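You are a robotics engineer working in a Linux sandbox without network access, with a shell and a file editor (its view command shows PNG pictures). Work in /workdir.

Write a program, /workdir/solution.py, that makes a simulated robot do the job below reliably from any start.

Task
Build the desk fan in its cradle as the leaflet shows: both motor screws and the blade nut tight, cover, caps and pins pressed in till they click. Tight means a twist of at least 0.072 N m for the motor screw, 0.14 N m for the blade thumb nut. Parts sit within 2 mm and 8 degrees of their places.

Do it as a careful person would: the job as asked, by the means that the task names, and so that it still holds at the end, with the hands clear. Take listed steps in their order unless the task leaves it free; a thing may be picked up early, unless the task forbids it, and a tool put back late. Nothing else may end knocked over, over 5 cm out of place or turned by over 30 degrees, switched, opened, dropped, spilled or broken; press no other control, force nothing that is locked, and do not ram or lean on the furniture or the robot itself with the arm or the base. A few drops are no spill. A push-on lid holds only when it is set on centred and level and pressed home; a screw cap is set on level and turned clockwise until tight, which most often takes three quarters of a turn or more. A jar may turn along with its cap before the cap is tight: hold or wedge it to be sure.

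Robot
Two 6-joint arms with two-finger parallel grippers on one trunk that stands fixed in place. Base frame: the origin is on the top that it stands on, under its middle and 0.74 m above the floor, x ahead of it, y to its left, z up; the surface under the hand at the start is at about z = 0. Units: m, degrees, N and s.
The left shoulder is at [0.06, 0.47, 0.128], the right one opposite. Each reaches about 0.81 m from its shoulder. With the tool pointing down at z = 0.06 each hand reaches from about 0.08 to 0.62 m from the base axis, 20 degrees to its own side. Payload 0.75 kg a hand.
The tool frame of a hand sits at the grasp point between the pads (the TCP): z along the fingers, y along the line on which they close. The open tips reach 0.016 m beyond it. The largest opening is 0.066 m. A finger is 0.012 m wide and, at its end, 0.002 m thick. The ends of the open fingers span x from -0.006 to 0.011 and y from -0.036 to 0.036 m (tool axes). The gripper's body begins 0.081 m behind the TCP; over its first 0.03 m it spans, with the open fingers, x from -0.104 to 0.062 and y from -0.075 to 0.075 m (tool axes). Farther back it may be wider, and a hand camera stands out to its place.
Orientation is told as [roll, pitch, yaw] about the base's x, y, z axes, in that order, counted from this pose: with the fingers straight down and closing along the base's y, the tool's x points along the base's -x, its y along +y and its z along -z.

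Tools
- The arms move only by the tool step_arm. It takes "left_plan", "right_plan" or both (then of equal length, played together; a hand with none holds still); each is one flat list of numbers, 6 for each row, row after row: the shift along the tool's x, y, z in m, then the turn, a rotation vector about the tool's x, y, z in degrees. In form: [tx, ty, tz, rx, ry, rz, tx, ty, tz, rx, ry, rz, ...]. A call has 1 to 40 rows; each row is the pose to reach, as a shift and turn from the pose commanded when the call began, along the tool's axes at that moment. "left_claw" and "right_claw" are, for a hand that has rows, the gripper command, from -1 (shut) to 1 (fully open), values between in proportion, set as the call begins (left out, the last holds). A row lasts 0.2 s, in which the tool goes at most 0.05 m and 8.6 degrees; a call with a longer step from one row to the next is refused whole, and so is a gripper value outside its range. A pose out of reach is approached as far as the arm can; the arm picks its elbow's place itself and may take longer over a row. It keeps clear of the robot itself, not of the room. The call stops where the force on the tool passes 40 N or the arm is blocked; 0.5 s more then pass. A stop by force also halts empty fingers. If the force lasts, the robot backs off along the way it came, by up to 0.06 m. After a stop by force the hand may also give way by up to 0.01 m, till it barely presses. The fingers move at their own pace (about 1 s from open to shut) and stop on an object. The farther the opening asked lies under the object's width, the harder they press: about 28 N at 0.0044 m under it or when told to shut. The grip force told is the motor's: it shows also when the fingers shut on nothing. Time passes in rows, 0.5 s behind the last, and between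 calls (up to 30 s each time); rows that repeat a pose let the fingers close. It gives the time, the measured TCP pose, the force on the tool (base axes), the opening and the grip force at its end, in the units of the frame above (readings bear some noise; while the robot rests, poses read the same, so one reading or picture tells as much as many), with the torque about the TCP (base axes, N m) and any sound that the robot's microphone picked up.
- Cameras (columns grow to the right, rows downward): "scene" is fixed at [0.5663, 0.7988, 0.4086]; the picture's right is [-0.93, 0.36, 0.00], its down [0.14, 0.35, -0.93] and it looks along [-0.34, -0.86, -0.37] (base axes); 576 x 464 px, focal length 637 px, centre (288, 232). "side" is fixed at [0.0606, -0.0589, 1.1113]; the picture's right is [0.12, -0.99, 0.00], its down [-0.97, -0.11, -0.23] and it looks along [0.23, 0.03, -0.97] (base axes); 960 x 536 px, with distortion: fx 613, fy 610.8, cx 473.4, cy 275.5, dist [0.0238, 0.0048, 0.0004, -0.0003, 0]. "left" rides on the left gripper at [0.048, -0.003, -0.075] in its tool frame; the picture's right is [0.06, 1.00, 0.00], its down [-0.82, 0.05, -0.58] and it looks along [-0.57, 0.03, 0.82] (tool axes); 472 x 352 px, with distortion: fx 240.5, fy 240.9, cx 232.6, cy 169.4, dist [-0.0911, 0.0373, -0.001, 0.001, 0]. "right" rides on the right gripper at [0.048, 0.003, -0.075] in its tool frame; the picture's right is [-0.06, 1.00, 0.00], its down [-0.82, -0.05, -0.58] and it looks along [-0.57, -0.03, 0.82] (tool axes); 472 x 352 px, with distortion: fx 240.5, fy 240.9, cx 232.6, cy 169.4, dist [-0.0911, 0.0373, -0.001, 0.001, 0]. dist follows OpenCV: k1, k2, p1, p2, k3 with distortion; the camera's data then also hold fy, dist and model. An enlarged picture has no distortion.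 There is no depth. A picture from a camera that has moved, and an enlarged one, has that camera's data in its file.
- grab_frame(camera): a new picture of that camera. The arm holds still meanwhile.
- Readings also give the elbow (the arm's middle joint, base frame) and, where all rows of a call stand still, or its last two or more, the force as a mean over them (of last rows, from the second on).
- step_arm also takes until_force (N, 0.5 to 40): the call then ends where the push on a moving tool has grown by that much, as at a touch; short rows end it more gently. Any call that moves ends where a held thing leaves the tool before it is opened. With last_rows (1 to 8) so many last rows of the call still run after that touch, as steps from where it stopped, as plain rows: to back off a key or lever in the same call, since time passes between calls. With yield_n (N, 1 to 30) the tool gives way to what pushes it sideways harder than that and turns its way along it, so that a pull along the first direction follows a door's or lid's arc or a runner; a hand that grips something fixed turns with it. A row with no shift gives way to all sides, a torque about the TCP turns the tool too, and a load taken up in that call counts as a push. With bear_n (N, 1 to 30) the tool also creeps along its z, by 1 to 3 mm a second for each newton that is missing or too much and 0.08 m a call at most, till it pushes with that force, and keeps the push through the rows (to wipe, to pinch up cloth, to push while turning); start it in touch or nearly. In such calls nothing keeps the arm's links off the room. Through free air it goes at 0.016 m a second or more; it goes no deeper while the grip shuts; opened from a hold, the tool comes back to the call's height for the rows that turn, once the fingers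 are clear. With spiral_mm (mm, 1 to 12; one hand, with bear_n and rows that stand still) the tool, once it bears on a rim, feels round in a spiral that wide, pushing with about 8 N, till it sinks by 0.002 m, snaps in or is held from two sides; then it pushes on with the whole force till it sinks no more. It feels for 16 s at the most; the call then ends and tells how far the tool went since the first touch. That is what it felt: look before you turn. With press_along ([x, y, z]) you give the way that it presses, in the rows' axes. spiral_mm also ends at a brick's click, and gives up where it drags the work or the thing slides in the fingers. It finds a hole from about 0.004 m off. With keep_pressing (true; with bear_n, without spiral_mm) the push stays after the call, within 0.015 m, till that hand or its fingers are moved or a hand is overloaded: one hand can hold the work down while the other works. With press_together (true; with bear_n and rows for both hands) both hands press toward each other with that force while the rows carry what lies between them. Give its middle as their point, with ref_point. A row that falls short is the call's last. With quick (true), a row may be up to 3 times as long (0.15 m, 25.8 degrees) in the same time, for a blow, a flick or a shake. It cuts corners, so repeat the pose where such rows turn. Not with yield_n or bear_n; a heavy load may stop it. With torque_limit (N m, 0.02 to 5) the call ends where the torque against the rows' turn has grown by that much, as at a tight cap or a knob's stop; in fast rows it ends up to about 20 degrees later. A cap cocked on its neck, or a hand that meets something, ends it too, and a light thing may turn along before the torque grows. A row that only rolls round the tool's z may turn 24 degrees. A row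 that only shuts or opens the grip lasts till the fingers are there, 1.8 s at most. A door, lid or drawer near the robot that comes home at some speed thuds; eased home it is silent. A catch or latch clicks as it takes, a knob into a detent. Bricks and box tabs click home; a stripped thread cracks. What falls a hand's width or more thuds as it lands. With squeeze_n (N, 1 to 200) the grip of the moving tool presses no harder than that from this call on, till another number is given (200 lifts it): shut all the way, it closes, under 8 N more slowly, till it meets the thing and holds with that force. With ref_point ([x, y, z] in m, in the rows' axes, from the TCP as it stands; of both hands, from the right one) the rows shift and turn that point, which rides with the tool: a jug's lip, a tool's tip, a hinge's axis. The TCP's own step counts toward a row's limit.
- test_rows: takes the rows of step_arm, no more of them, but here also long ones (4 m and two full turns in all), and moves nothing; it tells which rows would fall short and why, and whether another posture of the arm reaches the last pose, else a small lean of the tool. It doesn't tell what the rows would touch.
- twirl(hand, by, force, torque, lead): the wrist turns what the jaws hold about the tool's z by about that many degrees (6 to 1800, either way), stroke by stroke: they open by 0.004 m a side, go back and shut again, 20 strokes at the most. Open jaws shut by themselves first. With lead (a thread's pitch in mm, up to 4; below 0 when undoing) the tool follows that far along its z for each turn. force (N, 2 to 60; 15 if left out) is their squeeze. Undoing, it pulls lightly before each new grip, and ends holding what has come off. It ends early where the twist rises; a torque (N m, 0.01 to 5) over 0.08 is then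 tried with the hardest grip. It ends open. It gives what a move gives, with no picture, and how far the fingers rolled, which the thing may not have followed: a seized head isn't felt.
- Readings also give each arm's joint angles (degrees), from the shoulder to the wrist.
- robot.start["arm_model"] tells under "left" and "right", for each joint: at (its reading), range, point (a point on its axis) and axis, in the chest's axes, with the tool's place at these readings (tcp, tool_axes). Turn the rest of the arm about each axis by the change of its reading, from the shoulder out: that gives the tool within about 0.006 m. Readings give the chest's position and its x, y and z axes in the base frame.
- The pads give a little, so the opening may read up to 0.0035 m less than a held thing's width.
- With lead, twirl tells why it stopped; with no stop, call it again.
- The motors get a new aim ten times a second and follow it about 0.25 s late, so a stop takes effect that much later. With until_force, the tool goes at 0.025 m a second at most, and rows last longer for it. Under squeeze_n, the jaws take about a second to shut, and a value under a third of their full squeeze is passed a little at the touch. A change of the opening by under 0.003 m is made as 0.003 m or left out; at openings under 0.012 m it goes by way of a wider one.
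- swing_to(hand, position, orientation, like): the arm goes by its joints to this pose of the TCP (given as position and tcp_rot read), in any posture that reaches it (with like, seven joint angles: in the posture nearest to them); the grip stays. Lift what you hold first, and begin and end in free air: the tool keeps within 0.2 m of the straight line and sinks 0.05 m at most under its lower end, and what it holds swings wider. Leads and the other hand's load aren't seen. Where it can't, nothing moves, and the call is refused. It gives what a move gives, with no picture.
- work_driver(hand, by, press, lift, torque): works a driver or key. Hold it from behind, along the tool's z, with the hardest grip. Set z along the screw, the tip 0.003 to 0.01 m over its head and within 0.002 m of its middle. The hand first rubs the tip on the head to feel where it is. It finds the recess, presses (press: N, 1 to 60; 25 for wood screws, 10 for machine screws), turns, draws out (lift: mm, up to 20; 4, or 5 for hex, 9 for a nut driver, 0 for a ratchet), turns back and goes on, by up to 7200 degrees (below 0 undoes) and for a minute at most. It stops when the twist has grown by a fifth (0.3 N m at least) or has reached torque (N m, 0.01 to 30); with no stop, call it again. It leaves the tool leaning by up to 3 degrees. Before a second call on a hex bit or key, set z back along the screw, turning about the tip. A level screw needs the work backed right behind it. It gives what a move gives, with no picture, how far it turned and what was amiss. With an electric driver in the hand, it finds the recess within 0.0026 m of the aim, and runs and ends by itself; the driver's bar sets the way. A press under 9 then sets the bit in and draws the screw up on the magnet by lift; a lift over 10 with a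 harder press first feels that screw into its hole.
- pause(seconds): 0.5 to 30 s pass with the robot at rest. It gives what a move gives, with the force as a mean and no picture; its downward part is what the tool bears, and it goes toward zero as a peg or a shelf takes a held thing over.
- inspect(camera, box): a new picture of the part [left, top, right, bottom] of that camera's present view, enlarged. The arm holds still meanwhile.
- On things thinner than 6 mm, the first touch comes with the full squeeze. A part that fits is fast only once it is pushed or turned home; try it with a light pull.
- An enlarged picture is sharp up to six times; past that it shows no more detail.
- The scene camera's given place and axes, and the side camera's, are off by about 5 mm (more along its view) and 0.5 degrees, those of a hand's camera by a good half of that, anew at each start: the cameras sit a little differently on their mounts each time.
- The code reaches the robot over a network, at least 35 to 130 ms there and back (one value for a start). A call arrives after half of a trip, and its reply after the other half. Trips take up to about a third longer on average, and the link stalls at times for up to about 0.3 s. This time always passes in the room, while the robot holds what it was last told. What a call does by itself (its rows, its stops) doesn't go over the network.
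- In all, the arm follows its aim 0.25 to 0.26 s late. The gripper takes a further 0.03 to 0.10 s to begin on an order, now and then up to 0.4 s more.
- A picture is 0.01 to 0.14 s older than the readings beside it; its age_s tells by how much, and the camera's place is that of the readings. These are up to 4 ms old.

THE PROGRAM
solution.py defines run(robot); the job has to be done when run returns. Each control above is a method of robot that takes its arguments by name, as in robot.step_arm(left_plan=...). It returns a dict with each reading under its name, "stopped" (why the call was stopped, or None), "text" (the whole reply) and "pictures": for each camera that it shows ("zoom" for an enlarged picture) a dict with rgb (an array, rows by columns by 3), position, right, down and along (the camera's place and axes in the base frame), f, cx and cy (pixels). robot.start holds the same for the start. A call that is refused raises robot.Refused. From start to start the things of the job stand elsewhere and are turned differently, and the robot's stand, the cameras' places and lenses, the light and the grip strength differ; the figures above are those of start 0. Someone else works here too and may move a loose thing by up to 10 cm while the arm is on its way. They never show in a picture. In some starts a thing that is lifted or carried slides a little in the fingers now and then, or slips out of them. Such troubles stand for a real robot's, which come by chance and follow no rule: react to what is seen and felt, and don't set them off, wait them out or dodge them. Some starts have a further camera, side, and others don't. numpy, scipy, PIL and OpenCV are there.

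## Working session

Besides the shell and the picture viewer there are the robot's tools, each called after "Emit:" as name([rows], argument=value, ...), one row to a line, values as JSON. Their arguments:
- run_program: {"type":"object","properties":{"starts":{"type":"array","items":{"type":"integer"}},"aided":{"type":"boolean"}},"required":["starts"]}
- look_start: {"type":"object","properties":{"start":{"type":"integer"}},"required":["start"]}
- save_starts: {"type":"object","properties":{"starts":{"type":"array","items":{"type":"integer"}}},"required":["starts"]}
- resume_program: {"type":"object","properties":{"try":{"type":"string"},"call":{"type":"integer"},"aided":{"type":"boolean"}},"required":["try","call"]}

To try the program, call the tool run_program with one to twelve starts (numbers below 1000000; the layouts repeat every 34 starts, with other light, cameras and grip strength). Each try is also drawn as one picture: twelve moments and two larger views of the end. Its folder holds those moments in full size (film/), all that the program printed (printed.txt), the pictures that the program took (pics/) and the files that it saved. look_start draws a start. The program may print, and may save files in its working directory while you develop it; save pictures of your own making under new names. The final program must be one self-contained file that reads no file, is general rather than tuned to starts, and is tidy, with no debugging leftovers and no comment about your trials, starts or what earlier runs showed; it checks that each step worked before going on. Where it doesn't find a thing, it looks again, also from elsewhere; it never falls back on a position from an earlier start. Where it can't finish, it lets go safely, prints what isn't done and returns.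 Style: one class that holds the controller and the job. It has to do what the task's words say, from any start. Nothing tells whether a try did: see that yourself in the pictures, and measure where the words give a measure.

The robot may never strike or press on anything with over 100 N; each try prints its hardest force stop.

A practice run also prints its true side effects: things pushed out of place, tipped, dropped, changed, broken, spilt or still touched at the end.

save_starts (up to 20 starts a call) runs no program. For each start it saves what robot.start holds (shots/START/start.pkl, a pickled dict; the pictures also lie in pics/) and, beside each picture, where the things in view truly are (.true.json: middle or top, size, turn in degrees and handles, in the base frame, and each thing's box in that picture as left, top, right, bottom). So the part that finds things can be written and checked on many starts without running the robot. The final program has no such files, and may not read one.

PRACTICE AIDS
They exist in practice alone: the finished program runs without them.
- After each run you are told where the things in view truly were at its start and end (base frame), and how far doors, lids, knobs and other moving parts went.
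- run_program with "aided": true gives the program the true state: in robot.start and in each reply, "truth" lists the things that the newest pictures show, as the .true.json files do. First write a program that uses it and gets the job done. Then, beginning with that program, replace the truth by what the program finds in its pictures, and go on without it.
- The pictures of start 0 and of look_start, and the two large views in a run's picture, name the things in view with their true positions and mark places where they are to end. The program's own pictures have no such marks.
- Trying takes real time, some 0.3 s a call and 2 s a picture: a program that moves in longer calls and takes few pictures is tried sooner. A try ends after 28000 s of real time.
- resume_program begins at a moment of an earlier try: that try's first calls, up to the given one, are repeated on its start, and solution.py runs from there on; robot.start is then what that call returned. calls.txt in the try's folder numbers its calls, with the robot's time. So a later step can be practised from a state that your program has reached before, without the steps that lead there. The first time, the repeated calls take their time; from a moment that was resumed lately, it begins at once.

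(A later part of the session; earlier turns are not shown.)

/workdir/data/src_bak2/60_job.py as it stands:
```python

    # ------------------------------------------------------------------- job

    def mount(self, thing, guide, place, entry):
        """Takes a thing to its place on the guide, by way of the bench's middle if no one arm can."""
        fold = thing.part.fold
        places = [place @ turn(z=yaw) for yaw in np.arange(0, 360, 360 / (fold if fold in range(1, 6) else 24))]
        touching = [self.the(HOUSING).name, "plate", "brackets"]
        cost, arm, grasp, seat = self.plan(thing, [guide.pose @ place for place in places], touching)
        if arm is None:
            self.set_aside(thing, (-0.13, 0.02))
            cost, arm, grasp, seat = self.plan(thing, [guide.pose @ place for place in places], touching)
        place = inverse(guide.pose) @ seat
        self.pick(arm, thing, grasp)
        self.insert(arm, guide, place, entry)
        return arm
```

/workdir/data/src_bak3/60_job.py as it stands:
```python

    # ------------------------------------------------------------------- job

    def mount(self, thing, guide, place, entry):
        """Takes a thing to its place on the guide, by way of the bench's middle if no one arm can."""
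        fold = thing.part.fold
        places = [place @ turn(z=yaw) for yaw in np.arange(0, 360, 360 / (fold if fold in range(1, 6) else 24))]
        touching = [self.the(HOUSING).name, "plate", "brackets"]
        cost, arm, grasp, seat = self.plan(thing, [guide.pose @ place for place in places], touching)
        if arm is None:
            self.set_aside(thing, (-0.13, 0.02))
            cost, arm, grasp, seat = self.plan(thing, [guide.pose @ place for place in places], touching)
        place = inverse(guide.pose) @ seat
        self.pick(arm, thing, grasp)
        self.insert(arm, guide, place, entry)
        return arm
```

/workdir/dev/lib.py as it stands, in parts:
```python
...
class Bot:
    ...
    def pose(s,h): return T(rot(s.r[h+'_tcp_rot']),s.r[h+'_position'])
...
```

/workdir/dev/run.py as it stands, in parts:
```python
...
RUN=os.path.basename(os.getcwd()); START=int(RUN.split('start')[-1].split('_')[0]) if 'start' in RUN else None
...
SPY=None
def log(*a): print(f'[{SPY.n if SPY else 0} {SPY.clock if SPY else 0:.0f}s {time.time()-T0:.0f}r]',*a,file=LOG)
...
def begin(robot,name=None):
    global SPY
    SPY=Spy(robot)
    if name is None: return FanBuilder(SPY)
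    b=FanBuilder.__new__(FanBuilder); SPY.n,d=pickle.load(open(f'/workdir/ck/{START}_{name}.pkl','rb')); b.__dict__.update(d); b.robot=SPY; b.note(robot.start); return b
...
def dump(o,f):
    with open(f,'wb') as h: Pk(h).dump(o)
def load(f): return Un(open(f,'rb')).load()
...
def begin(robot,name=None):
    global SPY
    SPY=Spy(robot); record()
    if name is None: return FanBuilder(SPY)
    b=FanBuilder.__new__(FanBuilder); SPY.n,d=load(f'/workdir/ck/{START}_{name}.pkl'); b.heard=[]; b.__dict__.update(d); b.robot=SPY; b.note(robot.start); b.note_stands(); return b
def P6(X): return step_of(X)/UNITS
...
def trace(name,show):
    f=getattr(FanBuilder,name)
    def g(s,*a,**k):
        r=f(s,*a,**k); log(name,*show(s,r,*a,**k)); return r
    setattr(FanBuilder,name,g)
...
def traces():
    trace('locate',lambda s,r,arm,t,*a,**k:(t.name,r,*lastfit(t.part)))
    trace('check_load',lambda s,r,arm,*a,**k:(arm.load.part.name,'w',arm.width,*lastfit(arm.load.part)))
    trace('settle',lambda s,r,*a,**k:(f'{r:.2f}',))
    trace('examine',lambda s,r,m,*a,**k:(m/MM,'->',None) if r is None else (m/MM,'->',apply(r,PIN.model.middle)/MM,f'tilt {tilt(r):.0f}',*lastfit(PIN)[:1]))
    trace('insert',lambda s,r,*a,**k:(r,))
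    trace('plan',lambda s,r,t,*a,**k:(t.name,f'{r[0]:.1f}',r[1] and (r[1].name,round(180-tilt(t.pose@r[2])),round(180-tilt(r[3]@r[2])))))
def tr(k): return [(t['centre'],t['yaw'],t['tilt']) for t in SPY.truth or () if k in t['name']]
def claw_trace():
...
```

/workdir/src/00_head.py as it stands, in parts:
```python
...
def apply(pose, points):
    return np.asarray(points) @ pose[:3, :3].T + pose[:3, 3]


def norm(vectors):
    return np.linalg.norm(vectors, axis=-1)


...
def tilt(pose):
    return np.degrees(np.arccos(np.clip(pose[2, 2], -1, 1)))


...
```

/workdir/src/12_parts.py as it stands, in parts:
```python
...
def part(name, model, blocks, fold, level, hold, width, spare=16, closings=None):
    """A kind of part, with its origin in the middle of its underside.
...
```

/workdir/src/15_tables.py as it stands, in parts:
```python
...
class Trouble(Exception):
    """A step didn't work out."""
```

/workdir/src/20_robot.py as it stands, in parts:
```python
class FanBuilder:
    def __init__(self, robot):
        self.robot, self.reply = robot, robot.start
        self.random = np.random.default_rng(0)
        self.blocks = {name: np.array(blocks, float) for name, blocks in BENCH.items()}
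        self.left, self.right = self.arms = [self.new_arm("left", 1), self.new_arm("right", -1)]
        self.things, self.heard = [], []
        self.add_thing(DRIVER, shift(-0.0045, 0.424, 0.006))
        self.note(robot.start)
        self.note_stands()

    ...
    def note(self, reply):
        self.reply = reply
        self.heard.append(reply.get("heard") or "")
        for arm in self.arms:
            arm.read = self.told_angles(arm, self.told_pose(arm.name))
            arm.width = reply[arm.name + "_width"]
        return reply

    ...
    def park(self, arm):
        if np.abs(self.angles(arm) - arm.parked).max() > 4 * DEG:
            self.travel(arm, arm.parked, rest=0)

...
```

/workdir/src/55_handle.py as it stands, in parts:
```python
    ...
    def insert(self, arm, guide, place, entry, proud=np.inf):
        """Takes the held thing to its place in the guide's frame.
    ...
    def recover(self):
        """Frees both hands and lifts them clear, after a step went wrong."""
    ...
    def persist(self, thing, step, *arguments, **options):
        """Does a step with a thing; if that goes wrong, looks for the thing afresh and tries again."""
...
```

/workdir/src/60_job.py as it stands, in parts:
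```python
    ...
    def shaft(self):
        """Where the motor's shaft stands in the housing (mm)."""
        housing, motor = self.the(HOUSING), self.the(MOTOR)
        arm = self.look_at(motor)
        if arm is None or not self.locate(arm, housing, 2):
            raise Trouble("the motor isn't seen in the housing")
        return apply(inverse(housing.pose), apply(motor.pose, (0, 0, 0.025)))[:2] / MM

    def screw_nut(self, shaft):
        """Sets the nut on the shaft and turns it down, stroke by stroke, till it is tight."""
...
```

```bash
cd /workdir; cat src/50_things.py src/54_plan.py
```

```text
    # ---------------------------------------------------------------- things

    def add_thing(self, part, pose):
        thing = SimpleNamespace(part=part, name=f"{part.name} {len(self.things)}", fitted=False, tight=False, failed=[])
        self.things.append(thing)
        self.note_thing(thing, pose)
        return thing

    def note_thing(self, thing, pose, anchor=True):
        """Records where a thing is (None: unknown) and the room that it takes.

        anchor: whether later looks are to keep to this height.
        """
        thing.pose, part = pose, thing.part
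        if pose is None:
            self.blocks.pop(thing.name, None)
            return
        if anchor:
            thing.height = apply(pose, part.model.middle)[2]
        if tilt(pose) < 12:
            blocks = part.blocks + (0, 0, heading(pose), 0, 0, 0, pose[2, 3] / MM)
            blocks[:, :2] = apply(pose, part.blocks[:, :3] * (MM, MM, 0))[:, :2] / MM
        else:
            thing.pose = pose if part.fold else belly_down(pose)
            balls = part.balls if part.fold else part.balls[part.balls[:, 3] > MM]
            (x, y, z), r = apply(pose, balls[:, :3]).T / MM, balls[:, 3] / MM
            blocks = np.c_[x, y, 0 * r, r, r, r, z + r]
        self.blocks[thing.name] = blocks

    def all_of(self, part):
        return [thing for thing in self.things if thing.part is part]

    def the(self, part):
        return self.all_of(part)[0]

    @staticmethod
    def middle(thing):
        return apply(thing.pose, thing.part.model.middle)

    def screens(self, arm, thing):
        """The other things that may hide some of the thing from the arm's camera."""
        screens = [(CRADLE, shift())] * (thing.part in (PIN, SCREW))
        for other in self.things:
            if arm.load is not None and other is arm.load.thing:
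                if other is not thing:
                    screens.append((other.part.model, self.tool(arm) @ arm.load.pose))
            elif other is not thing and other.name in self.blocks:
                apart = norm(other.pose[:2, 3] - thing.pose[:2, 3])
                if apart < other.part.radius + thing.part.radius + 0.03:
                    screens.append((other.part.model, other.pose))
        return screens

    def close_up(self, arm, part, pose, margin):
        return self.picture(arm, apply(pose, part.balls[:, :3]), margin + part.balls[:, 3].max() / MM)

    @staticmethod
    def slack(part, aside, up, lean, spin):
        return aside, aside, up, lean, lean, spin if part.fold else 0.01

    def locate(self, arm, thing, radius, askew=False):
        """Fits a thing in a new picture; it is sought that far (mm) from where it was.

        askew: whether it may also be higher or lower, or tilted.
        """
        part, screens, upright = thing.part, self.screens(arm, thing), tilt(thing.pose) < 30
        picture = self.close_up(arm, part, thing.pose, radius + 3)
        guesses = [thing.pose]
        if radius > 3:
            yaws = (0,) if upright and not part.fold else (-5, 0, 5)
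            guesses += self.search(part.model, picture, thing.pose, radius, yaws, 1, 2, screens)
        slack = self.slack(part, 8, *(3, 4) if askew else (1.5, 0.4), 8) if upright else (1, 8, 8, 10, 2, 0.01)
        fits = [self.fit(part.model, [picture], guess, slack, 2 + askew, screens,
                         raised(guess, thing.height - apply(guess, part.model.middle)[2])) for guess in guesses]
        best = max(fits, key=lambda fit: fit.count)
        if best.share > 0.55 and best.count > 25:
            self.note_thing(thing, best.pose, askew)
            return True
        return False

    def look_at(self, thing, askew=False):
        """Takes a camera to where the thing was; returns the arm that then sees it, or None."""
        middle = self.middle(thing)
        for arm in self.nearer(middle):
            if self.go_and_see(arm, middle, 0.14 + thing.part.radius, middle[2] + 0.05, scatter=10):
                return arm if self.locate(arm, thing, 12, askew) else None
        return None

    def check_load(self, arm):
        """Fits the held thing in a new picture; tells whether it was seen."""
        load, part = arm.load, arm.load.part
        if not self.holds(arm):
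            raise Trouble(f"the {part.name} isn't held")
        picture = self.close_up(arm, part, self.tool(arm) @ load.pose, 7)
        pivot, slack = picture.tool @ shift(*FINGER_ENDS), self.slack(part, 2, 1.5, 3, 3)
        near = [(0, 0, lean) for lean in (0, 5, -5)]
        far = [slid for slid in itertools.product((0, 4, -4), (0, 4, -3), (0, 12, -12, 24, -24)) if any(slid)]
        for slides, least in ((near, 0.6), (near + far, 0.45)):
            fits = []
            for x, z, lean in slides:
                moved = pivot @ shift(x * MM, 0, z * MM) @ turn(y=lean) @ shift(*-FINGER_ENDS)
                prior = picture.tool @ load.taken if (x, z, lean) in near else None
                fit = self.fit(part.model, [picture], moved @ load.pose, slack, 2.5, prior=prior)
                fits.append((fit.count * fit.share * (1 if prior is not None else 0.8), prior is None, fit))
            _, slid, best = max(fits, key=lambda item: item[0])
            if best.share > least and best.count > 20:
                load.pose = inverse(picture.tool) @ best.pose
                if slid or norm(step_of(inverse(load.taken) @ load.pose) / UNITS / slack) > 2.5:
                    load.taken = load.pose
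                return True
        return False

    @staticmethod
    def holds(arm):
        return arm.load.width - min(5 * MM, arm.load.width / 2) < arm.width < arm.load.width + 3.5 * MM

    # ------------------------------------------------------------- searching

    def pin_fits(self, picture, middle, radius, lies=PIN_LIES):
        """The best few fits of a pin that lies any way round near a point."""
        guesses, screens = [], [(CRADLE, shift())]
        for height, lean in lies:
            yaws = range(0, 360, 8) if lean < 180 else (0,)
            guesses += self.search(PIN.model, picture, shift(*middle[:2]) @ lie(height, lean), radius, yaws, 1, 2)
        fits = [self.fit(PIN.model, [picture], guess, PIN_SLACK, 2.5, screens) for guess in guesses]
        return sorted(fits, key=lambda fit: -fit.count)[:3]

    def pin_seen(self, pictures, middle, radius):
        """The pose of the pin that all the pictures show near a point, or None."""
        best, screens = (0.7, None), [(CRADLE, shift())]
        for rough in [fit for picture in pictures for fit in self.pin_fits(picture, middle, radius)]:
            fits = [rough] * len(pictures)
            for reach in (3, 1):
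                fits = [self.fit(PIN.model, [picture], fit.pose, PIN_SLACK, reach, screens) for picture, fit in zip(pictures, fits)]
            apart = step_of(inverse(fits[0].pose) @ fits[-1].pose)[3:5]
            share = sum(fit.count for fit in fits) / (sum(fit.shown for fit in fits) + 10) - max(norm(apart) / DEG - 8, 0) / 100
            if share > best[0]:
                best = (share, [(picture, fit) for picture, fit in zip(pictures, fits) if fit.count > 30])
        if not best[1]:
            return None
        middles = np.array([apply(fit.pose, PIN.model.middle) for _, fit in best[1]])
        rays = unit(middles - [inverse(picture.view)[:3, 3] for picture, _ in best[1]])
        weights = np.eye(3) - 0.9 * rays[:, :, None] * rays[:, None]
        middle = np.linalg.solve(weights.sum(0), np.einsum("nij,nj->i", weights, middles))
        x, y, z = unit(sum(fit.pose[:3, 2] for _, fit in best[1]))
        height, lean = middle[2] / MM, np.degrees(np.arccos(z))
        height, lean = next((flat for flat in PIN_LIES if abs(flat[0] - height) < 2.6 and abs(flat[1] - lean) < 4
                             and (flat[0] != 13 or self.gaps(middle * (1, 1, 0), blocks=self.blocks["plate"]) < 0)
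                             and flat[0] != 8), (height - 0.7, lean))
        return lying(*middle[:2], np.degrees(np.arctan2(y, x))) @ lie(height, lean)

    def examine(self, middle, radius=10):
        """Finds out from two sides how a pin lies near a point; None if there is none."""
        for arm in self.nearer(middle):
            pictures = [self.picture(arm, [middle], radius + 19) for slant in ((12, 22), (12, -22))
                        if self.go_and_see(arm, middle, 0.15, 0.06, slant, 7)]
            if pictures:
                return self.pin_seen(pictures, middle, radius)
        return None

    def find_pins(self, pictures):
        """Gives a place to the pins that have none, as far as the pictures lead to them."""
        tried = []
        for merit, middle in self.suspects(pictures):
            lost = [pin for pin in self.all_of(PIN) if pin.pose is None]
            known = [self.middle(pin) for pin in self.all_of(PIN) if pin.pose is not None]
            if not lost or merit < 0.42 or len(tried) == 10:
                break
            if all(norm(middle[:2] - other[:2]) > 0.012 for other in known + tried):
                tried.append(middle)
                pose = self.examine(middle)
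                if pose is not None and all(norm(apply(pose, PIN.model.middle) - other) > 0.006 for other in known):
                    self.note_thing(lost[0], pose)

    def find(self, thing):
        """Looks for a thing where it was last, then round about, then all over the bench."""
        rounds = [SPOTS, [(x + 0.06, y - 0.07) for x, y in SPOTS]]
        if thing.pose is not None:
            x, y, _ = middle = self.middle(thing)
            if thing.part is PIN:
                self.note_thing(thing, None)
                self.note_thing(thing, self.examine(middle * (1, 1, 0) + (0, 0, 0.006)))
            elif not self.look_at(thing, True):
                self.note_thing(thing, None)
            rounds = [[(x, y)], [(x + 0.08 * a, y + 0.08 * b) for a, b in CORNERS]] + rounds
        for spots in rounds:
            if thing.pose is None and thing.part is PIN:
                others = [pin for pin in self.all_of(PIN) if pin.pose is None and pin is not thing]
                self.find_pins(self.sweep(spots))
                found = next((pin for pin in others if pin.pose is not None), None)
                if thing.pose is None and found:
                    self.note_thing(thing, found.pose)
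                    self.note_thing(found, None)
            elif thing.pose is None:
                self.note_thing(thing, self.detect(thing.part, self.sweep(spots), 0.42 if len(spots) > 4 else 0.55))
                if thing.pose is not None and not self.look_at(thing):
                    self.note_thing(thing, None)
        if thing.pose is None:
            raise Trouble(f"the {thing.part.name} wasn't found")

    # -------------------------------------------------------------- planning

    @staticmethod
    def grasps(thing, rough):
        """The ways to hold a thing; rough ones only serve to move it about the bench.

        pose and held: the tool's pose in the thing's frame as it is taken and as it is then carried.
        """
        part, ways = thing.part, []
        spare = min(part.spare, 7 * MM) if rough else part.spare

        def add(ends, cost=0.0, width=part.width, spare=spare, before=shift()):
            held = ends @ DOWN @ shift(*-FINGER_ENDS)
            ways.append(SimpleNamespace(pose=before @ held, held=held, width=width, opening=width + spare, cost=cost, rough=rough))

        if part is DRIVER:
            add(shift(*part.hold) @ turn(y=-14) @ shift(z=-0.014))
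        elif part is ROTOR:
            for gap, closing, lean in itertools.product(range(106, 466, 72), ACROSS, (0, 15, -15, 30, -30)[:5 if rough else 1]):
                add(turn(z=gap) @ shift(5 * MM, 0, part.hold[2]) @ turn(z=closing) @ turn(y=lean))
        elif part is NUT and not rough:
            for closing in part.closings:
                add(shift(*part.hold) @ turn(z=closing) @ shift(-FINGER_ENDS[0]))
        elif part is PIN:
            standing = tilt(thing.pose) > 160
            holds = [(27, 12.9, 4.5, 0), (18, 5.4, 3.5, 2), (10, 5.4, 2.5, 4)][:3 if rough else 1]
            for (along, width, depth, cost), lean, closing in itertools.product(holds, range(-50, 51, 10), ACROSS):
                centre = shift(z=along * MM) @ turn(y=tilt(thing.pose))
                ends = centre @ turn(y=lean) @ shift(-lean / 20 * MM, 0, -depth * MM) @ turn(z=closing)
                skews = range(0, 360, 30) if standing else (0, 22, -22)[:3 if rough else 1]
                for skew in skews if not standing or abs(lean) == 30 else ():
                    add(ends, cost + 2 * bool(skew), width * MM, spare + abs(skew) / 11 * MM * (not standing),
                        centre @ turn(z=skew) @ inverse(centre))
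        else:
            offsets = (0, 20, -20, 40, -40, 56, -56) if part is COVER else (0, 13, -13, 25, -25) if part is BATTERY and rough else (0,)
            steepest = 60 if rough and part not in (HOUSING, GUARD) else 40
            for closing, lean, offset in itertools.product(part.closings, range(-steepest, steepest + 1, 10), offsets):
                ends = shift(*part.hold) @ turn(z=closing) @ shift(offset * MM, 0, 3 * MM * abs(np.sin(lean * DEG)))
                add(ends @ turn(y=lean), (offset / (30 if part is COVER else 12)) ** 2)
        return ways

    def ease(self, arm, poses, width, touching, brush=0.5):
        """How awkward it is for the arm to take the tool poses; infinite where it can't.

        brush: how deep (mm) the fingers may brush what stands beside them.
        """
        postures = []
        for pose in poses:
            postures.append(posture(arm.base, pose))
            if postures[-1] is None:
                return np.inf
        body, fingers = (gaps.min() / MM for gaps in self.clearance(arm, postures, width, None, touching, True))
        if body < 8 or fingers < -brush:
            return np.inf
        margins = np.minimum(postures - LOWEST, HIGHEST - postures).min(0) / DEG
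        return (np.maximum(1 - margins / (10, 10, 22, 20, 22, 20), 0) ** 2).sum() * 6 \
            + max(1 - body / 30, 0) ** 2 * 3 + max(1 - fingers / 5, 0) ** 2 * 8 + ((180 - tilt(poses[0])) / 17) ** 2

    def picks(self, thing, rough=False, pose=None, ignore=()):
        """The feasible ways to take the thing up, the easiest first: (cost, arm, grasp)."""
        there = thing if pose is None else SimpleNamespace(part=thing.part, pose=pose)
        picks = []
        for arm, grasp in itertools.product(self.arms, self.grasps(there, rough)):
            tool = there.pose @ grasp.pose
            cost = grasp.cost + self.ease(arm, [tool, tool @ shift(z=-0.05), raised(tool, 0.025)], grasp.opening,
                                          [thing.name, *ignore], 1.5 if rough else 0.5)
            cost += 12 * sum(norm((tool - failed)[:3, :3].ravel()) < 0.3 and norm((tool - failed)[:3, 3]) < 0.012
                             for failed in thing.failed)
            if cost < np.inf:
                picks.append((cost, arm, grasp))
        return sorted(picks, key=lambda pick: pick[0])

    def plan(self, thing, picks, seats, touching=()):
        """The best way to take the thing to one of the seats, or None."""
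        best = None
        for cost, arm, grasp in picks[:80]:
            for seat in seats if best is None or cost < best.cost - 0.1 else ():
                poses = [seat @ grasp.held, raised(seat @ grasp.held, 0.045)]
                total = cost + self.ease(arm, poses, grasp.width + 6 * MM, [thing.name, *touching])
                if total < (best.cost if best else np.inf):
                    best = SimpleNamespace(cost=total, arm=arm, grasp=grasp, seat=seat)
        return best

    def free_spots(self, thing):
        """Places on the bare bench with room for the thing, those between the arms first."""
        grid = np.array([(x, y, 0) for x in np.arange(-0.2, 0.21, 0.015) for y in np.arange(-0.36, 0.37, 0.015)])
        room = self.gaps(grid, [thing.name]) - (0.02 if thing.part is PIN else thing.part.radius)
        between = (self.left.base[:3, 3] + self.right.base[:3, 3]) / 2 * (1, 1, 0) + (0.14, 0, 0)
        spots = []
        for spot in grid[np.argsort(norm(grid - between) + 6 * np.maximum(0.035 - room, 0) + 9 * (room < 0.012))[:(room >= 0.012).sum()]]:
            if all(norm(spot - other) > 0.055 for other in spots):
                spots.append(spot)
        return spots[:16]

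    def plan_aside(self, thing, picks, seats, touching):
        """The best way to put the thing on the bare bench, so that it can go from there to one of the seats."""
        part, rest, spare = thing.part, shift(), None
        if part is PIN:
            rest = turn(y=-115 if tilt(thing.pose) > 160 else -80) @ shift(*-part.model.middle)
            rest = raised(rest, -apply(rest, part.model.points)[:, 2].min())
        for spot in self.free_spots(thing):
            rests = [shift(*spot) @ turn(z=yaw) @ rest for yaw in range(0, 360, 30)]
            if part is PIN and seats and tilt(rest) < 90:
                spare = spare or self.plan(thing, picks, rests)
                rests = [rest for rest in rests if self.goes_on(thing, rest, seats, touching)]
            way = self.plan(thing, picks, rests)
            if way and (part is PIN or not seats or self.goes_on(thing, way.seat, seats, touching)):
                return way
            spare = spare or way
        return spare

    def goes_on(self, thing, pose, seats, touching):
        """Whether the thing could be taken with ease from the pose to one of the seats."""
        way = self.plan(thing, self.picks(thing, pose=pose), seats, touching)
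        return way is not None and way.cost < 17
```

```bash
cd /workdir; cat src/55_handle.py src/60_job.py
```

```text
    # -------------------------------------------------------------- handling

    def pick(self, arm, thing, grasp):
        """Takes the thing up, steered by the camera."""
        part = thing.part
        self.park(self.other(arm))
        self.set_claw(arm, grasp.opening)
        depth = max(self.blocks[thing.name][:, 6].max() * MM - apply(thing.pose @ grasp.pose, FINGER_ENDS)[2], 0)
        thing.failed.append(thing.pose @ grasp.pose)
        self.travel(arm, thing.pose @ grasp.pose @ shift(z=-depth - 0.035), rest=2)
        if not self.locate(arm, thing, 10):
            raise Trouble(f"the {part.name} isn't where it was")
        self.glide(arm, thing.pose @ grasp.pose @ shift(z=-0.018), rest=2)
        if not self.locate(arm, thing, 2) and not self.locate(arm, thing, 6):
            raise Trouble(f"the {part.name} isn't where it was")
        goal = thing.pose @ grasp.pose
        self.settle(arm, goal @ shift(z=-0.011), 0.6 if part is ROTOR else 0.9, height=2)
        lag = arm.lag.copy()
        self.glide(arm, goal, 0.004, rest=2)
        if part is not ROTOR:
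            self.settle(arm, goal, 0.9, height=0.7, tries=3)
        arm.lag = lag
        self.set_claw(arm, 0)
        pose = inverse(self.tool(arm)) @ goal @ inverse(grasp.held)
        pose[1, 3] -= apply(pose @ grasp.held, FINGER_ENDS)[1]
        arm.load = SimpleNamespace(thing=thing, part=part, pose=pose, taken=pose, width=grasp.width, home=self.tool(arm) @ pose)
        if grasp.rough and part is PIN and 3 * MM < arm.width < 15 * MM:
            arm.load.width = arm.width
        if not self.holds(arm):
            arm.load = None
            self.set_claw(arm, grasp.opening)
            raise Trouble(f"the fingers missed the {part.name}")
        del self.blocks[thing.name]
        self.glide(arm, raised(self.tool(arm), 0.078 if part is DRIVER else 0.022), 0.005, rest=1)
        if not self.check_load(arm) and not grasp.rough:
            raise Trouble(f"the {part.name} isn't seen in the fingers")
        thing.failed.pop()

    def lower(self, arm, seat, entry):
        """Lowers the held thing onto the seat till it gets there or stops; returns how far (mm) it stays above."""
        load = arm.load
        push = self.pushing(arm, seat[:3, 3], 3)
        for stage in np.linspace(entry + 2, 0, int(entry / (20 if entry > 30 else 6)) + 2)[1:]:
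            self.glide(arm, raised(seat, stage * MM) @ inverse(load.pose), 0.003, rest=2, push=push, learn=False)
            height = ((self.tool(arm) @ load.pose)[2, 3] - seat[2, 3]) / MM
            if height > stage + 2.5:
                break
        return height

    def insert(self, arm, guide, place, entry, proud=np.inf):
        """Takes the held thing to its place in the guide's frame.

        entry: how far (mm) above its place it first meets something. proud: how far above it may stay.
        """
        load = arm.load

        def goal(height):
            return raised(guide.pose @ place, height * MM) @ inverse(load.pose)

        self.travel(arm, goal(entry + 22), rest=2)
        for attempt in range(7):
            for height in (entry + 8, entry + 2)[attempt > 0:]:
                self.check_load(arm)
                if guide.part is not None:
                    self.locate(arm, guide, 2)
                self.glide(arm, goal(height), 0.006, rest=2)
            nudge = shift(*apply(turn(z=137.5 * attempt), (0.75 * MM * np.sqrt(max(attempt - 1, 0)), 0, 0)))
            self.settle(arm, nudge @ goal(entry + 2), 0.45 if proud < np.inf else 1.5, load.pose[:3, 3], 1.0)
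            if self.lower(arm, nudge @ guide.pose @ place, entry) < proud:
                return
            self.relax(arm)
            self.glide(arm, goal(entry + 7), 0.004, rest=2, learn=False)
        raise Trouble(f"the {load.part.name} doesn't go in")

    def let_go(self, arm, back=0.03):
        load = arm.load
        self.relax(arm)
        self.note_thing(load.thing, self.tool(arm) @ load.pose)
        arm.load = None
        self.set_claw(arm, load.width + (4 if load.part is BATTERY else 24 if load.part is DRIVER else 7) * MM)
        self.glide(arm, self.tool(arm) @ shift(z=-back), 0.006, rest=2)

    def put_down(self, arm, seat):
        """Sets the held thing down where it came from, or on the bare bench."""
        thing = arm.load.thing
        entry = {DRIVER.name: 68, SCREW.name: 10}.get(thing.part.name, 3)
        self.insert(arm, BENCH_TOP, seat, entry, 6 if entry > 3 else np.inf)
        self.let_go(arm, 0.09 if thing.part is DRIVER else 0.03)
        self.note_thing(thing, seat)

    def set_aside(self, thing, seats=(), touching=(), neighbours=True):
        """Moves a thing to the open bench, first making room for the fingers if there is none."""
        picks = self.picks(thing, True)
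        if not picks and neighbours:
            loose = [other for other in self.things if other is not thing and other.name in self.blocks
                     and not other.fitted and other.part not in (DRIVER, SCREW)]
            for other in sorted(loose, key=lambda other: self.gaps(self.middle(thing), blocks=self.blocks[other.name]))[:3]:
                if self.picks(thing, True, ignore=[other.name]) and self.picks(other, True):
                    return self.persist(other, self.set_aside, other, neighbours=False)
        way = self.plan_aside(thing, picks, seats, touching) if picks else None
        if way is None:
            return self.shove(thing)
        self.pick(way.arm, thing, way.grasp)
        self.put_down(way.arm, way.seat)
        if thing.part is PIN:
            self.find(thing)

    def shove(self, thing):
        raise Trouble(f"the fingers can't get at the {thing.part.name}")

    def fetch(self, thing, seats, touching):
        """Takes the thing up in a way that suits one of the seats, by way of the open bench if need be."""
        for relays in range(5):
            way = self.plan(thing, self.picks(thing), seats, touching)
            if way is not None and (way.cost < 24 or relays or thing.part in (SCREW, DRIVER)):
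                self.pick(way.arm, thing, way.grasp)
                return way
            self.set_aside(thing, seats, touching)
        raise Trouble(f"no way to take the {thing.part.name} to its place")

    def thumb(self, arm, thing, top, since):
        """Presses on the top (mm) of a thing with shut fingers till it snaps in; tells whether it did."""
        spot, near = apply(thing.pose, (0, 0, top * MM)), [other.name for other in self.things if other.fitted] + [thing.name]
        ways = [(each, lying(*spot[:2], yaw, spot[2]) @ DOWN @ shift(*-FINGER_ENDS)) for each in self.arms for yaw in range(0, 360, 30)]
        arm, goal = min(ways, key=lambda way: self.ease(way[0], [way[1], raised(way[1], 0.03)], 0, near) + 4 * (way[0] is not arm))
        self.park(self.other(arm))
        self.set_claw(arm, 0)
        self.travel(arm, raised(goal, 0.025), rest=2)
        if self.locate(arm, thing, 2):
            goal = shift(*apply(thing.pose, (0, 0, top * MM)) - spot) @ goal
        self.settle(arm, raised(goal, 0.005), 0.8)
        for height in self.press(arm, goal, FINGER_ENDS, range(3, 29, 2)):
            if self.sounded("snap", since):
                break
        self.relax(arm)
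        self.glide(arm, raised(self.tool(arm), 0.03), 0.006, rest=2)
        return self.sounded("snap", since)

    def sounded(self, sound, since):
        return any(sound in heard for heard in self.heard[since:])

    # -------------------------------------------------------------- recovery

    def recover(self):
        """Frees both hands and lifts them clear, after a step went wrong."""
        for arm in self.arms:
            if arm.load is not None and not self.holds(arm):
                thing, last = arm.load.thing, self.tool(arm) @ arm.load.pose
                self.note_thing(thing, raised(last, arm.load.home[2, 3] - last[2, 3]))
                arm.load = None
            if self.room(arm, self.angles(arm)) < 0.02:
                self.relax(arm)
                if arm.load is None:
                    self.set_claw(arm, arm.width + 5 * MM)
                    self.glide(arm, self.tool(arm) @ shift(z=-0.03), 0.006, learn=False)
                with contextlib.suppress(Trouble):
                    self.glide(arm, raised(self.tool(arm), 0.03), 0.006, learn=False)
        for arm in self.arms:
            if arm.load is not None:
                self.park(self.other(arm))
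                self.put_down(arm, arm.load.home)

    def persist(self, thing, step, *arguments, **options):
        """Does a step with a thing; if that goes wrong, looks for the thing afresh and tries again."""
        for attempt in range(6):
            try:
                if attempt:
                    self.recover()
                if thing is not None and (attempt or thing.pose is None):
                    self.find(thing)
                return step(*arguments, **options)
            except Trouble as trouble:
                print(f"{self.reply['clock']:.0f} s: {trouble}")
                if attempt == 5:
                    raise

    # ------------------------------------------------------------------- job

    def prepare(self):
        """Calibrates both arms and finds the leaflet."""
        self.park(self.right)
        self.match_readings()
        pictures = []
        for arm in self.arms:
            self.park(self.other(arm))
            self.calibrate(arm)
            self.go_and_see(arm, (0.19, 0, 0.03), 0.36, 0.15, (24, 10 * arm.side), 5)
            pictures.append(self.picture(arm))
        self.note_leaflet(pictures)

    def survey(self):
        """Finds the parts."""
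        pictures = self.sweep(SPOTS)
        for part in (HOUSING, GUARD, COVER, ROTOR, MOTOR, BATTERY, BOARD, HUB, NUT, WHEEL):
            self.add_thing(part, self.detect(part, pictures))
        for y in (0.1, 0.06):
            self.add_thing(SCREW, shift(0.13305, y, 0.021))
        for _ in range(4):
            self.add_thing(PIN, None)
        self.find_pins(pictures)

    def clear_up(self):
        """Takes stray pins out of the cradle and off other parts."""
        def in_the_way(pin):
            points = apply(pin.pose, np.linspace((0, 0, 0), (0, 0, 0.03), 6)) * (1, 1, 0)
            if self.gaps(points, blocks=HOUSING.blocks).min() < 8 * MM:
                return True
            parts = [self.blocks[thing.name] for thing in self.things if thing.part is not PIN and thing.pose is not None]
            return self.gaps(points, blocks=np.vstack(parts)).min() < 0 and bool(self.picks(pin, True))

        def clear(pin):
            if in_the_way(pin):
                self.set_aside(pin, holes)
            if in_the_way(pin):
                raise Trouble("a push pin is still in the way")

        holes = [shift(0.058 * a, 0.029 + 0.058 * b, 0.05) @ turn(z=yaw) for a, b in CORNERS[2:] for yaw in range(0, 360, 30)]
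        for pin in self.all_of(PIN):
            if pin.pose is not None:
                self.persist(pin, clear, pin)

    def mount(self, thing, guide, spots, entry, proud):
        """Takes a thing to one of the spots (mm) on the guide and checks that it sits there."""
        fold = thing.part.fold
        yaws = np.arange(0, 360, 360 / (fold if fold in range(1, 6) else 18))
        seats = [guide.pose @ shift(*np.array(spot) * MM) @ turn(z=yaw) for spot in spots for yaw in yaws]
        fan = [other.name for other in self.things if other.fitted and other.part is not PIN]
        before = guide.pose
        way = self.fetch(thing, seats, fan + ["plate", "brackets"])
        place = inverse(before) @ way.seat
        self.insert(way.arm, guide, place, entry, proud)
        return way.arm, place

    def sits(self, arm, thing, guide, place, proud):
        """Checks that a thing that was let go is at its place, or at most that far (mm) above."""
        if not self.locate(arm, thing, 4, True):
            arm = self.look_at(thing, True)
            if arm is None:
                raise Trouble(f"the {thing.part.name} isn't seen at its place")
        if guide.part is not None:
            self.locate(arm, guide, 2)
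        x, y, z = apply(inverse(guide.pose @ place), self.middle(thing)) / MM - thing.part.model.middle / MM
        slim = thing.part.radius < 0.016
        if np.hypot(x, y) > 3 or z > proud + 1 + 2 * slim or tilt(thing.pose) > (14 if slim else 4):
            raise Trouble(f"the {thing.part.name} doesn't sit at its place")
        self.note_thing(thing, guide.pose @ place if thing.part not in (HOUSING, MOTOR) else
                        lying(*thing.pose[:2, 3], heading(thing.pose), (guide.pose @ place)[2, 3]))

    def fit_in(self, thing, guide, spots, entry, proud, top=None, deeper=0.0):
        """Puts a thing in its place. With a top (mm), it is then pressed there till it snaps in, that much deeper."""
        since = len(self.heard)
        arm, place = self.mount(thing, guide, spots, entry, proud)
        self.let_go(arm)
        self.sits(arm, thing, guide, place, proud)
        if top is not None and not self.sounded("snap", since):
            if not any(self.thumb(arm, thing, top, since) for _ in range(2)):
                raise Trouble(f"the {thing.part.name} doesn't snap in")
        self.note_thing(thing, raised(thing.pose, -deeper * MM))
        thing.fitted = True

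    def put(self, thing, *arguments, **options):
        self.persist(thing, self.fit_in, thing, *arguments, **options)

    def hold_down(self, arm):
        """Presses shut fingers on the floor of the battery bay, so that the driver's magnet can't lift the fan."""
        spot = apply(self.the(HOUSING).pose, (0.008, -0.05, 0.042))
        outward = lying(*spot[:2], np.degrees(np.arctan2(*(spot - arm.base[:3, 3])[1::-1])), spot[2])
        goal = outward @ turn(y=-28) @ turn(z=-150) @ DOWN @ shift(*-FINGER_ENDS)
        self.set_claw(arm, 0)
        self.travel(arm, goal @ shift(z=-0.03), rest=1)
        self.glide(arm, goal, 0.005, rest=2)
        list(self.press(arm, goal, FINGER_ENDS, (3, 5)))

    def drive_screw(self, arm, screw):
        """Sets the driver's bit in the screw and presses, which runs it, till its clutch clicks."""
        load, motor = arm.load, self.the(MOTOR)
        place = inverse(motor.pose) @ screw.pose @ shift(z=0.0175)

        def goal(height):
            x, y, z = head = (motor.pose @ place)[:3, 3]
            yaw = np.degrees(np.arctan2(*(head - arm.base[:3, 3])[1::-1]))
            return lying(x, y, yaw, z + height * MM) @ inverse(load.pose)

        self.travel(arm, goal(25), rest=3)
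        for attempt in range(5):
            self.check_load(arm)
            nudge = shift(*apply(turn(z=137.5 * attempt), (MM * np.sqrt(attempt), 0, 0)))
            self.glide(arm, nudge @ goal(4), 0.005, rest=2)
            self.settle(arm, nudge @ goal(3), 0.4, load.pose[:3, 3], 1)
            self.glide(arm, nudge @ goal(-3), 0.003, rest=2, push=self.pushing(arm, screw.pose[:3, 3], 2), learn=False)
            since, heights = len(self.heard), []
            for height in self.press(arm, nudge @ goal(-3), load.pose[:3, 3], np.linspace(9, 17, 12), 4):
                heights.append(height)
                if self.sounded("click", since) or len(heights) > 5 and heights[-5] - height < 0.7:
                    break
            self.check_load(arm)
            self.relax(arm)
            start = self.tool(arm)
            self.glide(arm, raised(start, 0.014), 0.002, rest=1, learn=False)
            self.glide(arm, raised(start, 0.034), 0.006, rest=2)
            if self.sounded("click", since) and height < -3:
                self.note_thing(screw, raised(screw.pose, -4.5 * MM))
                screw.tight = True
                return
        raise Trouble("a motor screw doesn't come tight")

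    def drive_screws(self):
        driver, (arm, helper) = self.the(DRIVER), self.arms
        self.pick(arm, driver, self.grasps(driver, False)[0])
        arm.load.home = lying(*apply(arm.load.home, (0, 0, 0.066))[:2], 0, driver.pose[2, 3])
        self.glide(arm, shift(-0.02) @ self.tool(arm), 0.005, rest=1)
        self.hold_down(helper)
        for screw in self.all_of(SCREW):
            if not screw.tight:
                self.drive_screw(arm, screw)
        self.relax(helper)
        self.glide(helper, self.tool(helper) @ shift(z=-0.035), learn=False)
        self.park(helper)
        self.put_down(arm, arm.load.home)

    def shaft(self):
        """Where the motor's shaft stands in the housing (mm)."""
        housing, motor = self.the(HOUSING), self.the(MOTOR)
        arm = self.look_at(motor)
        if arm is None or not self.locate(arm, housing, 2):
            raise Trouble("the motor isn't seen in the housing")
        return apply(inverse(housing.pose), apply(motor.pose, (0, 0, 0.025)))[:2] / MM

    def screw_nut(self, shaft):
        """Sets the nut on the shaft and turns it down, stroke by stroke, till it is tight."""
        nut, housing = self.the(NUT), self.the(HOUSING)
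        fan = [thing.name for thing in self.things if thing.fitted]
        seats = [housing.pose @ shift(*shaft * MM, 0.0451) @ turn(z=yaw) for yaw in range(0, 360, 30)]
        way = self.fetch(nut, seats, fan)
        arm, wound = way.arm, np.degrees(posture(way.arm.base, way.seat @ way.grasp.held)[5]) + 145
        self.insert(arm, housing, inverse(housing.pose) @ way.seat @ turn(z=wound), 4, 2.5)
        axis, ends = self.tool(arm) @ arm.load.pose, FINGER_ENDS * (0, 0, 1)
        self.note_thing(nut, axis)
        arm.load = None
        for stroke in range(12):
            list(self.press(arm, self.tool(arm), ends, (2,), 1))
            try:
                self.roll(arm, 145 - np.degrees(self.angles(arm)[5]), sink=MM, torque_limit=0.1)
            except Trouble as stop:
                if "torque" in str(stop) and stroke > 3 and self.tighten(arm):
                    break
            self.set_claw(arm, 0.036)
            self.roll(arm, -145 - np.degrees(self.angles(arm)[5]))
            goal = lying(*axis[:2, 3], heading(self.tool(arm) @ DOWN), housing.pose[2, 3] + 0.0441) @ DOWN @ shift(*-ends)
            self.settle(arm, goal, 0.7, ends, 1.5, 5)
            self.set_claw(arm, 0)
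            if not 0.02 < arm.width < 0.028:
                raise Trouble("the blade nut isn't on the shaft")
        else:
            raise Trouble("the blade nut doesn't come tight")
        self.relax(arm)
        self.set_claw(arm, 0.038)
        self.glide(arm, raised(self.tool(arm), 0.03), 0.006, rest=2)
        self.note_thing(nut, housing.pose @ shift(*shaft * MM, 0.0401) @ turn(z=heading(self.tool(arm))))
        nut.fitted = True

    def tighten(self, arm):
        """Turns the nut on slowly; tells whether the wrist's spring then bears well over the twist that is asked."""
        for _ in range(12):
            if np.degrees(self.angles(arm)[5]) > 158:
                break
            if self.roll(arm, 3, 2, 1) > 2.6:
                return True
        return False

    def steps(self):
        """Does the job; yields the name of each step before it begins."""
        yield "finding the cradle and the parts"
        self.persist(None, self.prepare)
        self.survey()
        housing, motor, guard = self.the(HOUSING), self.the(MOTOR), self.the(GUARD)
        yield "clearing the cradle"
        self.clear_up()
        yield "housing"
        self.put(housing, BENCH_TOP, [(0, 0, 8)], 16.2, 3)
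        yield "motor"
        self.put(motor, housing, [(0, 29, 3)], 12.1, 3)
        yield "motor screws"
        for screw, x in zip(self.all_of(SCREW), (26, -26)):
            self.put(screw, motor, [(x, 0, 13)], 8.4, 2.5)
        self.persist(None, self.drive_screws)
        shaft = self.persist(None, self.shaft)
        yield "rotor"
        self.put(self.the(ROTOR), housing, [(*shaft, 30.1)], 19, 3)
        yield "blade nut"
        self.persist(self.the(NUT), self.screw_nut, shaft)
        yield "battery"
        self.put(self.the(BATTERY), housing, [(-30.5, -72, 38.5)], 7, 3)
        yield "speed board"
        self.put(self.the(BOARD), housing, [(38, -72, 42)], 5, 2.5)
        yield "battery cover"
        self.put(self.the(COVER), housing, [(0, -70.5, 41)], 13, 4, top=19)
        yield "speed wheel cap"
        self.put(self.the(WHEEL), housing, [(38, -72, 61.5)], 10, 5.5, top=13)
        yield "front guard"
        self.put(guard, housing, [(0, 29, 41)], 6, 3)
        yield "push pins"
        holes = [(58.2 * a, 58.2 * b, 1.5) for a, b in CORNERS]
        for pin in self.all_of(PIN):
            self.put(pin, guard, holes, 17.5, 5, top=32, deeper=6)
            holes.remove(min(holes, key=lambda hole: norm(apply(guard.pose, np.array(hole) * MM) - pin.pose[:3, 3])))
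        yield "hub cap"
        self.put(self.the(HUB), guard, [(0, 0, 25)], 3, 3.5, top=11)
```

```bash
cd /workdir; cp -r src data/src_bak4; python3 - <<'E'
s=open('src/60_job.py').read()
i=s.index('    def steps(self):')
s=s[:i]+'''    def set_screws(self):
        for screw, x in zip(self.all_of(SCREW), (26, -26)):
            self.put(screw, self.the(MOTOR), [(x, 0, 13)], 8.4, 2.5)

    def set_rotor(self):
        self.shaft = self.persist(None, self.find_shaft)
        self.put(self.the(ROTOR), self.the(HOUSING), [(*self.shaft, 30.1)], 19, 3)

    def set_pins(self):
        guard, holes = self.the(GUARD), [(58.2 * a, 58.2 * b, 1.5) for a, b in CORNERS]
        for pin in self.all_of(PIN):
            self.put(pin, guard, holes, 17.5, 5, top=32, deeper=6)
            holes.remove(min(holes, key=lambda hole: norm(apply(guard.pose, np.array(hole) * MM) - pin.pose[:3, 3])))

    def steps(self):
        """The steps of the job by name, in their order."""
        the, put = self.the, self.put
        return {
            "finding the cradle": lambda: self.persist(None, self.prepare),
            "finding the parts": self.survey,
            "clearing the cradle": self.clear_up,
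            "housing": lambda: put(the(HOUSING), BENCH_TOP, [(0, 0, 8)], 16.2, 3),
            "motor": lambda: put(the(MOTOR), the(HOUSING), [(0, 29, 3)], 12.1, 3),
            "setting the motor screws": self.set_screws,
            "tightening the motor screws": lambda: self.persist(None, self.drive_screws),
            "rotor": self.set_rotor,
            "blade nut": lambda: self.persist(the(NUT), self.screw_nut),
            "battery": lambda: put(the(BATTERY), the(HOUSING), [(-30.5, -72, 38.5)], 7, 3),
            "speed board": lambda: put(the(BOARD), the(HOUSING), [(38, -72, 42)], 5, 2.5),
            "battery cover": lambda: put(the(COVER), the(HOUSING), [(0, -70.5, 41)], 13, 4, top=19),
            "speed wheel cap": lambda: put(the(WHEEL), the(HOUSING), [(38, -72, 61.5)], 10, 5.5, top=13),
            "front guard": lambda: put(the(GUARD), the(HOUSING), [(0, 29, 41)], 6, 3),
            "push pins": self.set_pins,
            "hub cap": lambda: put(the(HUB), the(GUARD), [(0, 0, 25)], 3, 3.5, top=11),
        }

    def build(self):
        """Does the job; where it can't finish, lets go and tells what isn't done."""
        steps = self.steps()
        try:
            for name in list(steps):
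                steps[name]()
                del steps[name]
            print("The fan is built.")
        except Trouble as trouble:
            print(f"Not done ({trouble}): {', '.join(steps)}.")
            with contextlib.suppress(Trouble):
                self.recover()
        for arm in self.arms:
            with contextlib.suppress(Trouble):
                self.park(arm)


def run(robot):
    FanBuilder(robot).build()
'''
s=s.replace('def shaft(self):','def find_shaft(self):').replace('def screw_nut(self, shaft):','def screw_nut(self):')
s=s.replace('nut, housing = self.the(NUT), self.the(HOUSING)\n','nut, housing, shaft = self.the(NUT), self.the(HOUSING), self.shaft\n')
open('src/60_job.py','w').write(s)
s=open('src/20_robot.py').read()
s=s.replace("self.things, self.heard = [], []","self.things, self.heard, self.shaft = [], [], None")
open('src/20_robot.py','w').write(s)
s=open('dev/run.py').read()
s=s.replace("""    trace('insert',lambda s,r,*a,**k:(r,))
    trace('plan',lambda s,r,t,*a,**k:(t.name,f'{r[0]:.1f}',r[1] and (r[1].name,round(180-tilt(t.pose@r[2])),round(180-tilt(r[3]@r[2])))))
""","""    trace('lower',lambda s,r,*a,**k:(f'{r:.1f}',))
    trace('thumb',lambda s,r,arm,t,*a,**k:(t.name,r))
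    trace('detect',lambda s,r,p,*a,**k:(p.name,None if r is None else P6(r)))
    trace('tighten',lambda s,r,*a,**k:(r,))
    enter('pick',lambda s,arm,t,g:(t.name,arm.name,'rough' if g.rough else '',f'lean {180-tilt(t.pose@g.pose):.0f} at',P6(t.pose)[:3]))
    enter('insert',lambda s,arm,g,p,*a:(arm.load.part.name,P6(g.pose@p)))
    enter('set_aside',lambda s,t,*a,**k:(t.name,))
    enter('find',lambda s,t,*a,**k:(t.name,))
    enter('recover',lambda s:())
    press=FanBuilder.press
    def press2(s,*a,**k):
        hs=[]
        try:
            for h in press(s,*a,**k): hs.append(round(h,1)); yield h
        finally: log('press',hs)
    FanBuilder.press=press2
    init=Trouble.__init__
    def init2(s,*a): log('TROUBLE',*a); init(s,*a)
    Trouble.__init__=init2
def enter(name,show):
    f=getattr(FanBuilder,name)
    def g(s,*a,**k):
        log('>>',name,*show(s,*a,**k)); return f(s,*a,**k)
    setattr(FanBuilder,name,g)
KEYS='cal survey clear housing motor screws tight rotor nut battery board cover wheel guard pins hub'.split()
def job(robot,after=None,until='hub',quiet=True):
    b=begin(robot,after); traces(); cks=[]
    try:
        for key,(name,step) in list(zip(KEYS,b.steps().items()))[KEYS.index(after)+1 if after else 0:KEYS.index(until)+1]:
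            log('=====',name); step()
            b.note(b.robot.pause(seconds=.5)); dump((SPY.n,{k:v for k,v in b.__dict__.items() if k!='robot'}),f'/workdir/ck/{START}_{key}.pkl')
            log('CHECKPOINT',key,SPY.n); cks.append(f'{key}:{SPY.n}')
            open('/workdir/ck/index.txt','a').write(f'{START} {key} {RUN} {SPY.n}\\n')
        if until=='hub':
            for arm in b.arms: b.park(arm)
    finally: print(RUN,'last ck',cks[-1:] )
    return b
""")
open('dev/run.py','w').write(s)
E
grep -n "Moved\|work_with\|viewpoint" src/* dev/*.py | head; cat dev/lg; cat > solution.py <<'E'
import sys; sys.path.insert(0,'/workdir/dev')
from run import *
import run as R
@guarded
def run(robot):
    job(robot)
E
mkdir -p data/ck_old; mv ck/* data/ck_old/; grep -n "ck/" dev/*.py | head; df -h /workdir | tail -1; du -sh runs
```

```text
#!/bin/bash
cat $(ls -d /workdir/runs/* | tail -1)/log.txt | grep -v '^ *[~^]*$' | tail -${1:-80}
dev/ol.py:10:    b=FanBuilder.__new__(FanBuilder); b.__dict__.update(pickle.load(open(f'/workdir/ck/{name}.pkl','rb'))[1]); return b
dev/ol.py:80:    b=FanBuilder.__new__(FanBuilder); b.__dict__.update(load(f'/workdir/ck/{name}.pkl')[1]); return b
dev/run.py:29:    pickle.dump((SPY.n,d),open(f'/workdir/ck/{START}_{name}.pkl','wb')); log('CHECKPOINT',name,SPY.n); print('ck',name,RUN,SPY.n)
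dev/run.py:34:    b=FanBuilder.__new__(FanBuilder); SPY.n,d=pickle.load(open(f'/workdir/ck/{START}_{name}.pkl','rb')); b.__dict__.update(d); b.robot=SPY; b.note(robot.start); return b
dev/run.py:56:    dump((SPY.n,{k:v for k,v in b.__dict__.items() if k!='robot'}),f'/workdir/ck/{START}_{name}.pkl'); log('CHECKPOINT',name,SPY.n); print('ck',name,RUN,SPY.n)
dev/run.py:61:    b=FanBuilder.__new__(FanBuilder); SPY.n,d=load(f'/workdir/ck/{START}_{name}.pkl'); b.heard=[]; b.__dict__.update(d); b.robot=SPY; b.note(robot.start); b.note_stands(); return b
dev/run.py:135:            b.note(b.robot.pause(seconds=.5)); dump((SPY.n,{k:v for k,v in b.__dict__.items() if k!='robot'}),f'/workdir/ck/{START}_{key}.pkl')
dev/run.py:137:            open('/workdir/ck/index.txt','a').write(f'{START} {key} {RUN} {SPY.n}\n')
/dev/vda        252G  3.2G   78G   4% /
913M	runs
```

```bash
cd /workdir; cp data/ck_old/* ck/
```

```text
(no output)
```

Emit:
run_program(starts=[5])

```text
start 5: the program ran to its end; ended at 1095 s after 733 calls; force stops 0; side effects: df pack is still touched; picture: runs/058_start5/film.png
truly, at the start (base frame, m): desk fan housing middle [0.185, 0.204, 0.024], turned 61.0 degrees; eared motor middle [0.203, -0.015, 0.023], turned 95.0 degrees; fan rotor middle [0.533, -0.358, 0.005], turned 110.0 degrees; battery pack middle [0.549, 0.274, 0.009], turned 50.0 degrees; speed board middle [0.397, -0.226, 0.014], turned -54.0 degrees; front guard middle [0.136, -0.197, 0.014], turned -141.0 degrees; motor screw middle [0.45, 0.055, 0.03], turned 0.0 degrees; motor screw middle [0.45, 0.015, 0.03], turned 0.0 degrees; push pin middle [0.272, -0.04, 0.013], turned -72.0 degrees; push pin middle [0.318, -0.262, 0.005], turned -94.0 degrees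; push pin middle [0.453, -0.278, 0.005], turned 177.0 degrees; push pin middle [0.327, -0.295, 0.005], turned -84.0 degrees; blade thumb nut middle [0.446, 0.133, 0.007], turned 83.0 degrees; battery cover middle [0.208, -0.532, 0.01], turned -120.0 degrees; speed wheel cap middle [0.359, -0.491, 0.007], turned -148.0 degrees; hub cap middle [0.348, -0.405, 0.005], turned -113.0 degrees
truly, at the end (base frame, m): desk fan housing middle [0.317, -0.045, 0.032], turned 0.0 degrees; eared motor middle [0.317, -0.016, 0.034], turned -180.0 degrees; fan rotor middle [0.318, -0.015, 0.043], turned -145.0 degrees; battery pack middle [0.181, -0.048, 0.028], turned 60.0 degrees; speed board middle [0.397, -0.226, 0.014], turned -54.0 degrees; front guard middle [0.136, -0.197, 0.014], turned -141.0 degrees; motor screw middle [0.291, -0.016, 0.027], turned 27.0 degrees; push pin middle [0.146, 0.044, 0.005], turned -30.0 degrees; push pin middle [0.318, -0.262, 0.005], turned -94.0 degrees; push pin middle [0.453, -0.278, 0.005], turned 177.0 degrees; push pin middle [0.327, -0.295, 0.005], turned -84.0 degrees; blade thumb nut middle [0.317, -0.016, 0.055], turned 121.0 degrees; battery cover middle [0.208, -0.532, 0.01], turned -120.0 degrees; speed wheel cap middle [0.359, -0.491, 0.007], turned -148.0 degrees; hub cap middle [0.348, -0.405, 0.005], turned -113.0 degrees; desk fan leaflet middle [0.598, -0.022, 0.133], turned -97.0 degrees
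913 s: something holds the left arm back
934 s: the battery isn't where it was
960 s: something holds the left arm back
999 s: something holds the left arm back
1051 s: something holds the left arm back
1095 s: something holds the left arm back
058_start5 last ck ['nut:598']
how(s,*a,**k)); return f(s,*a,**k)
  File "fan", line 1591, in set_aside
    self.put_down(way.arm, way.seat)
  File "fan", line 1574, in put_down
    self.insert(arm, BENCH_TOP, seat, entry, 6 if entry > 3 else np.inf)
  File "/workdir/dev/run.py", line 127, in g
    log('>>',name,*show(s,*a,**k)); return f(s,*a,**k)
  File "fan", line 1555, in insert
    self.settle(arm, nudge @ goal(entry + 2), 0.45 if proud < np.inf else 1.5, load.pose[:3, 3], 1.0)
  File "/workdir/dev/run.py", line 82, in g
    r=f(s,*a,**k); log(name,*show(s,r,*a,**k)); return r
  File "fan", line 660, in settle
    raise Trouble(f"something holds the {arm.name} arm back")
run.Trouble: something holds the left arm back
```

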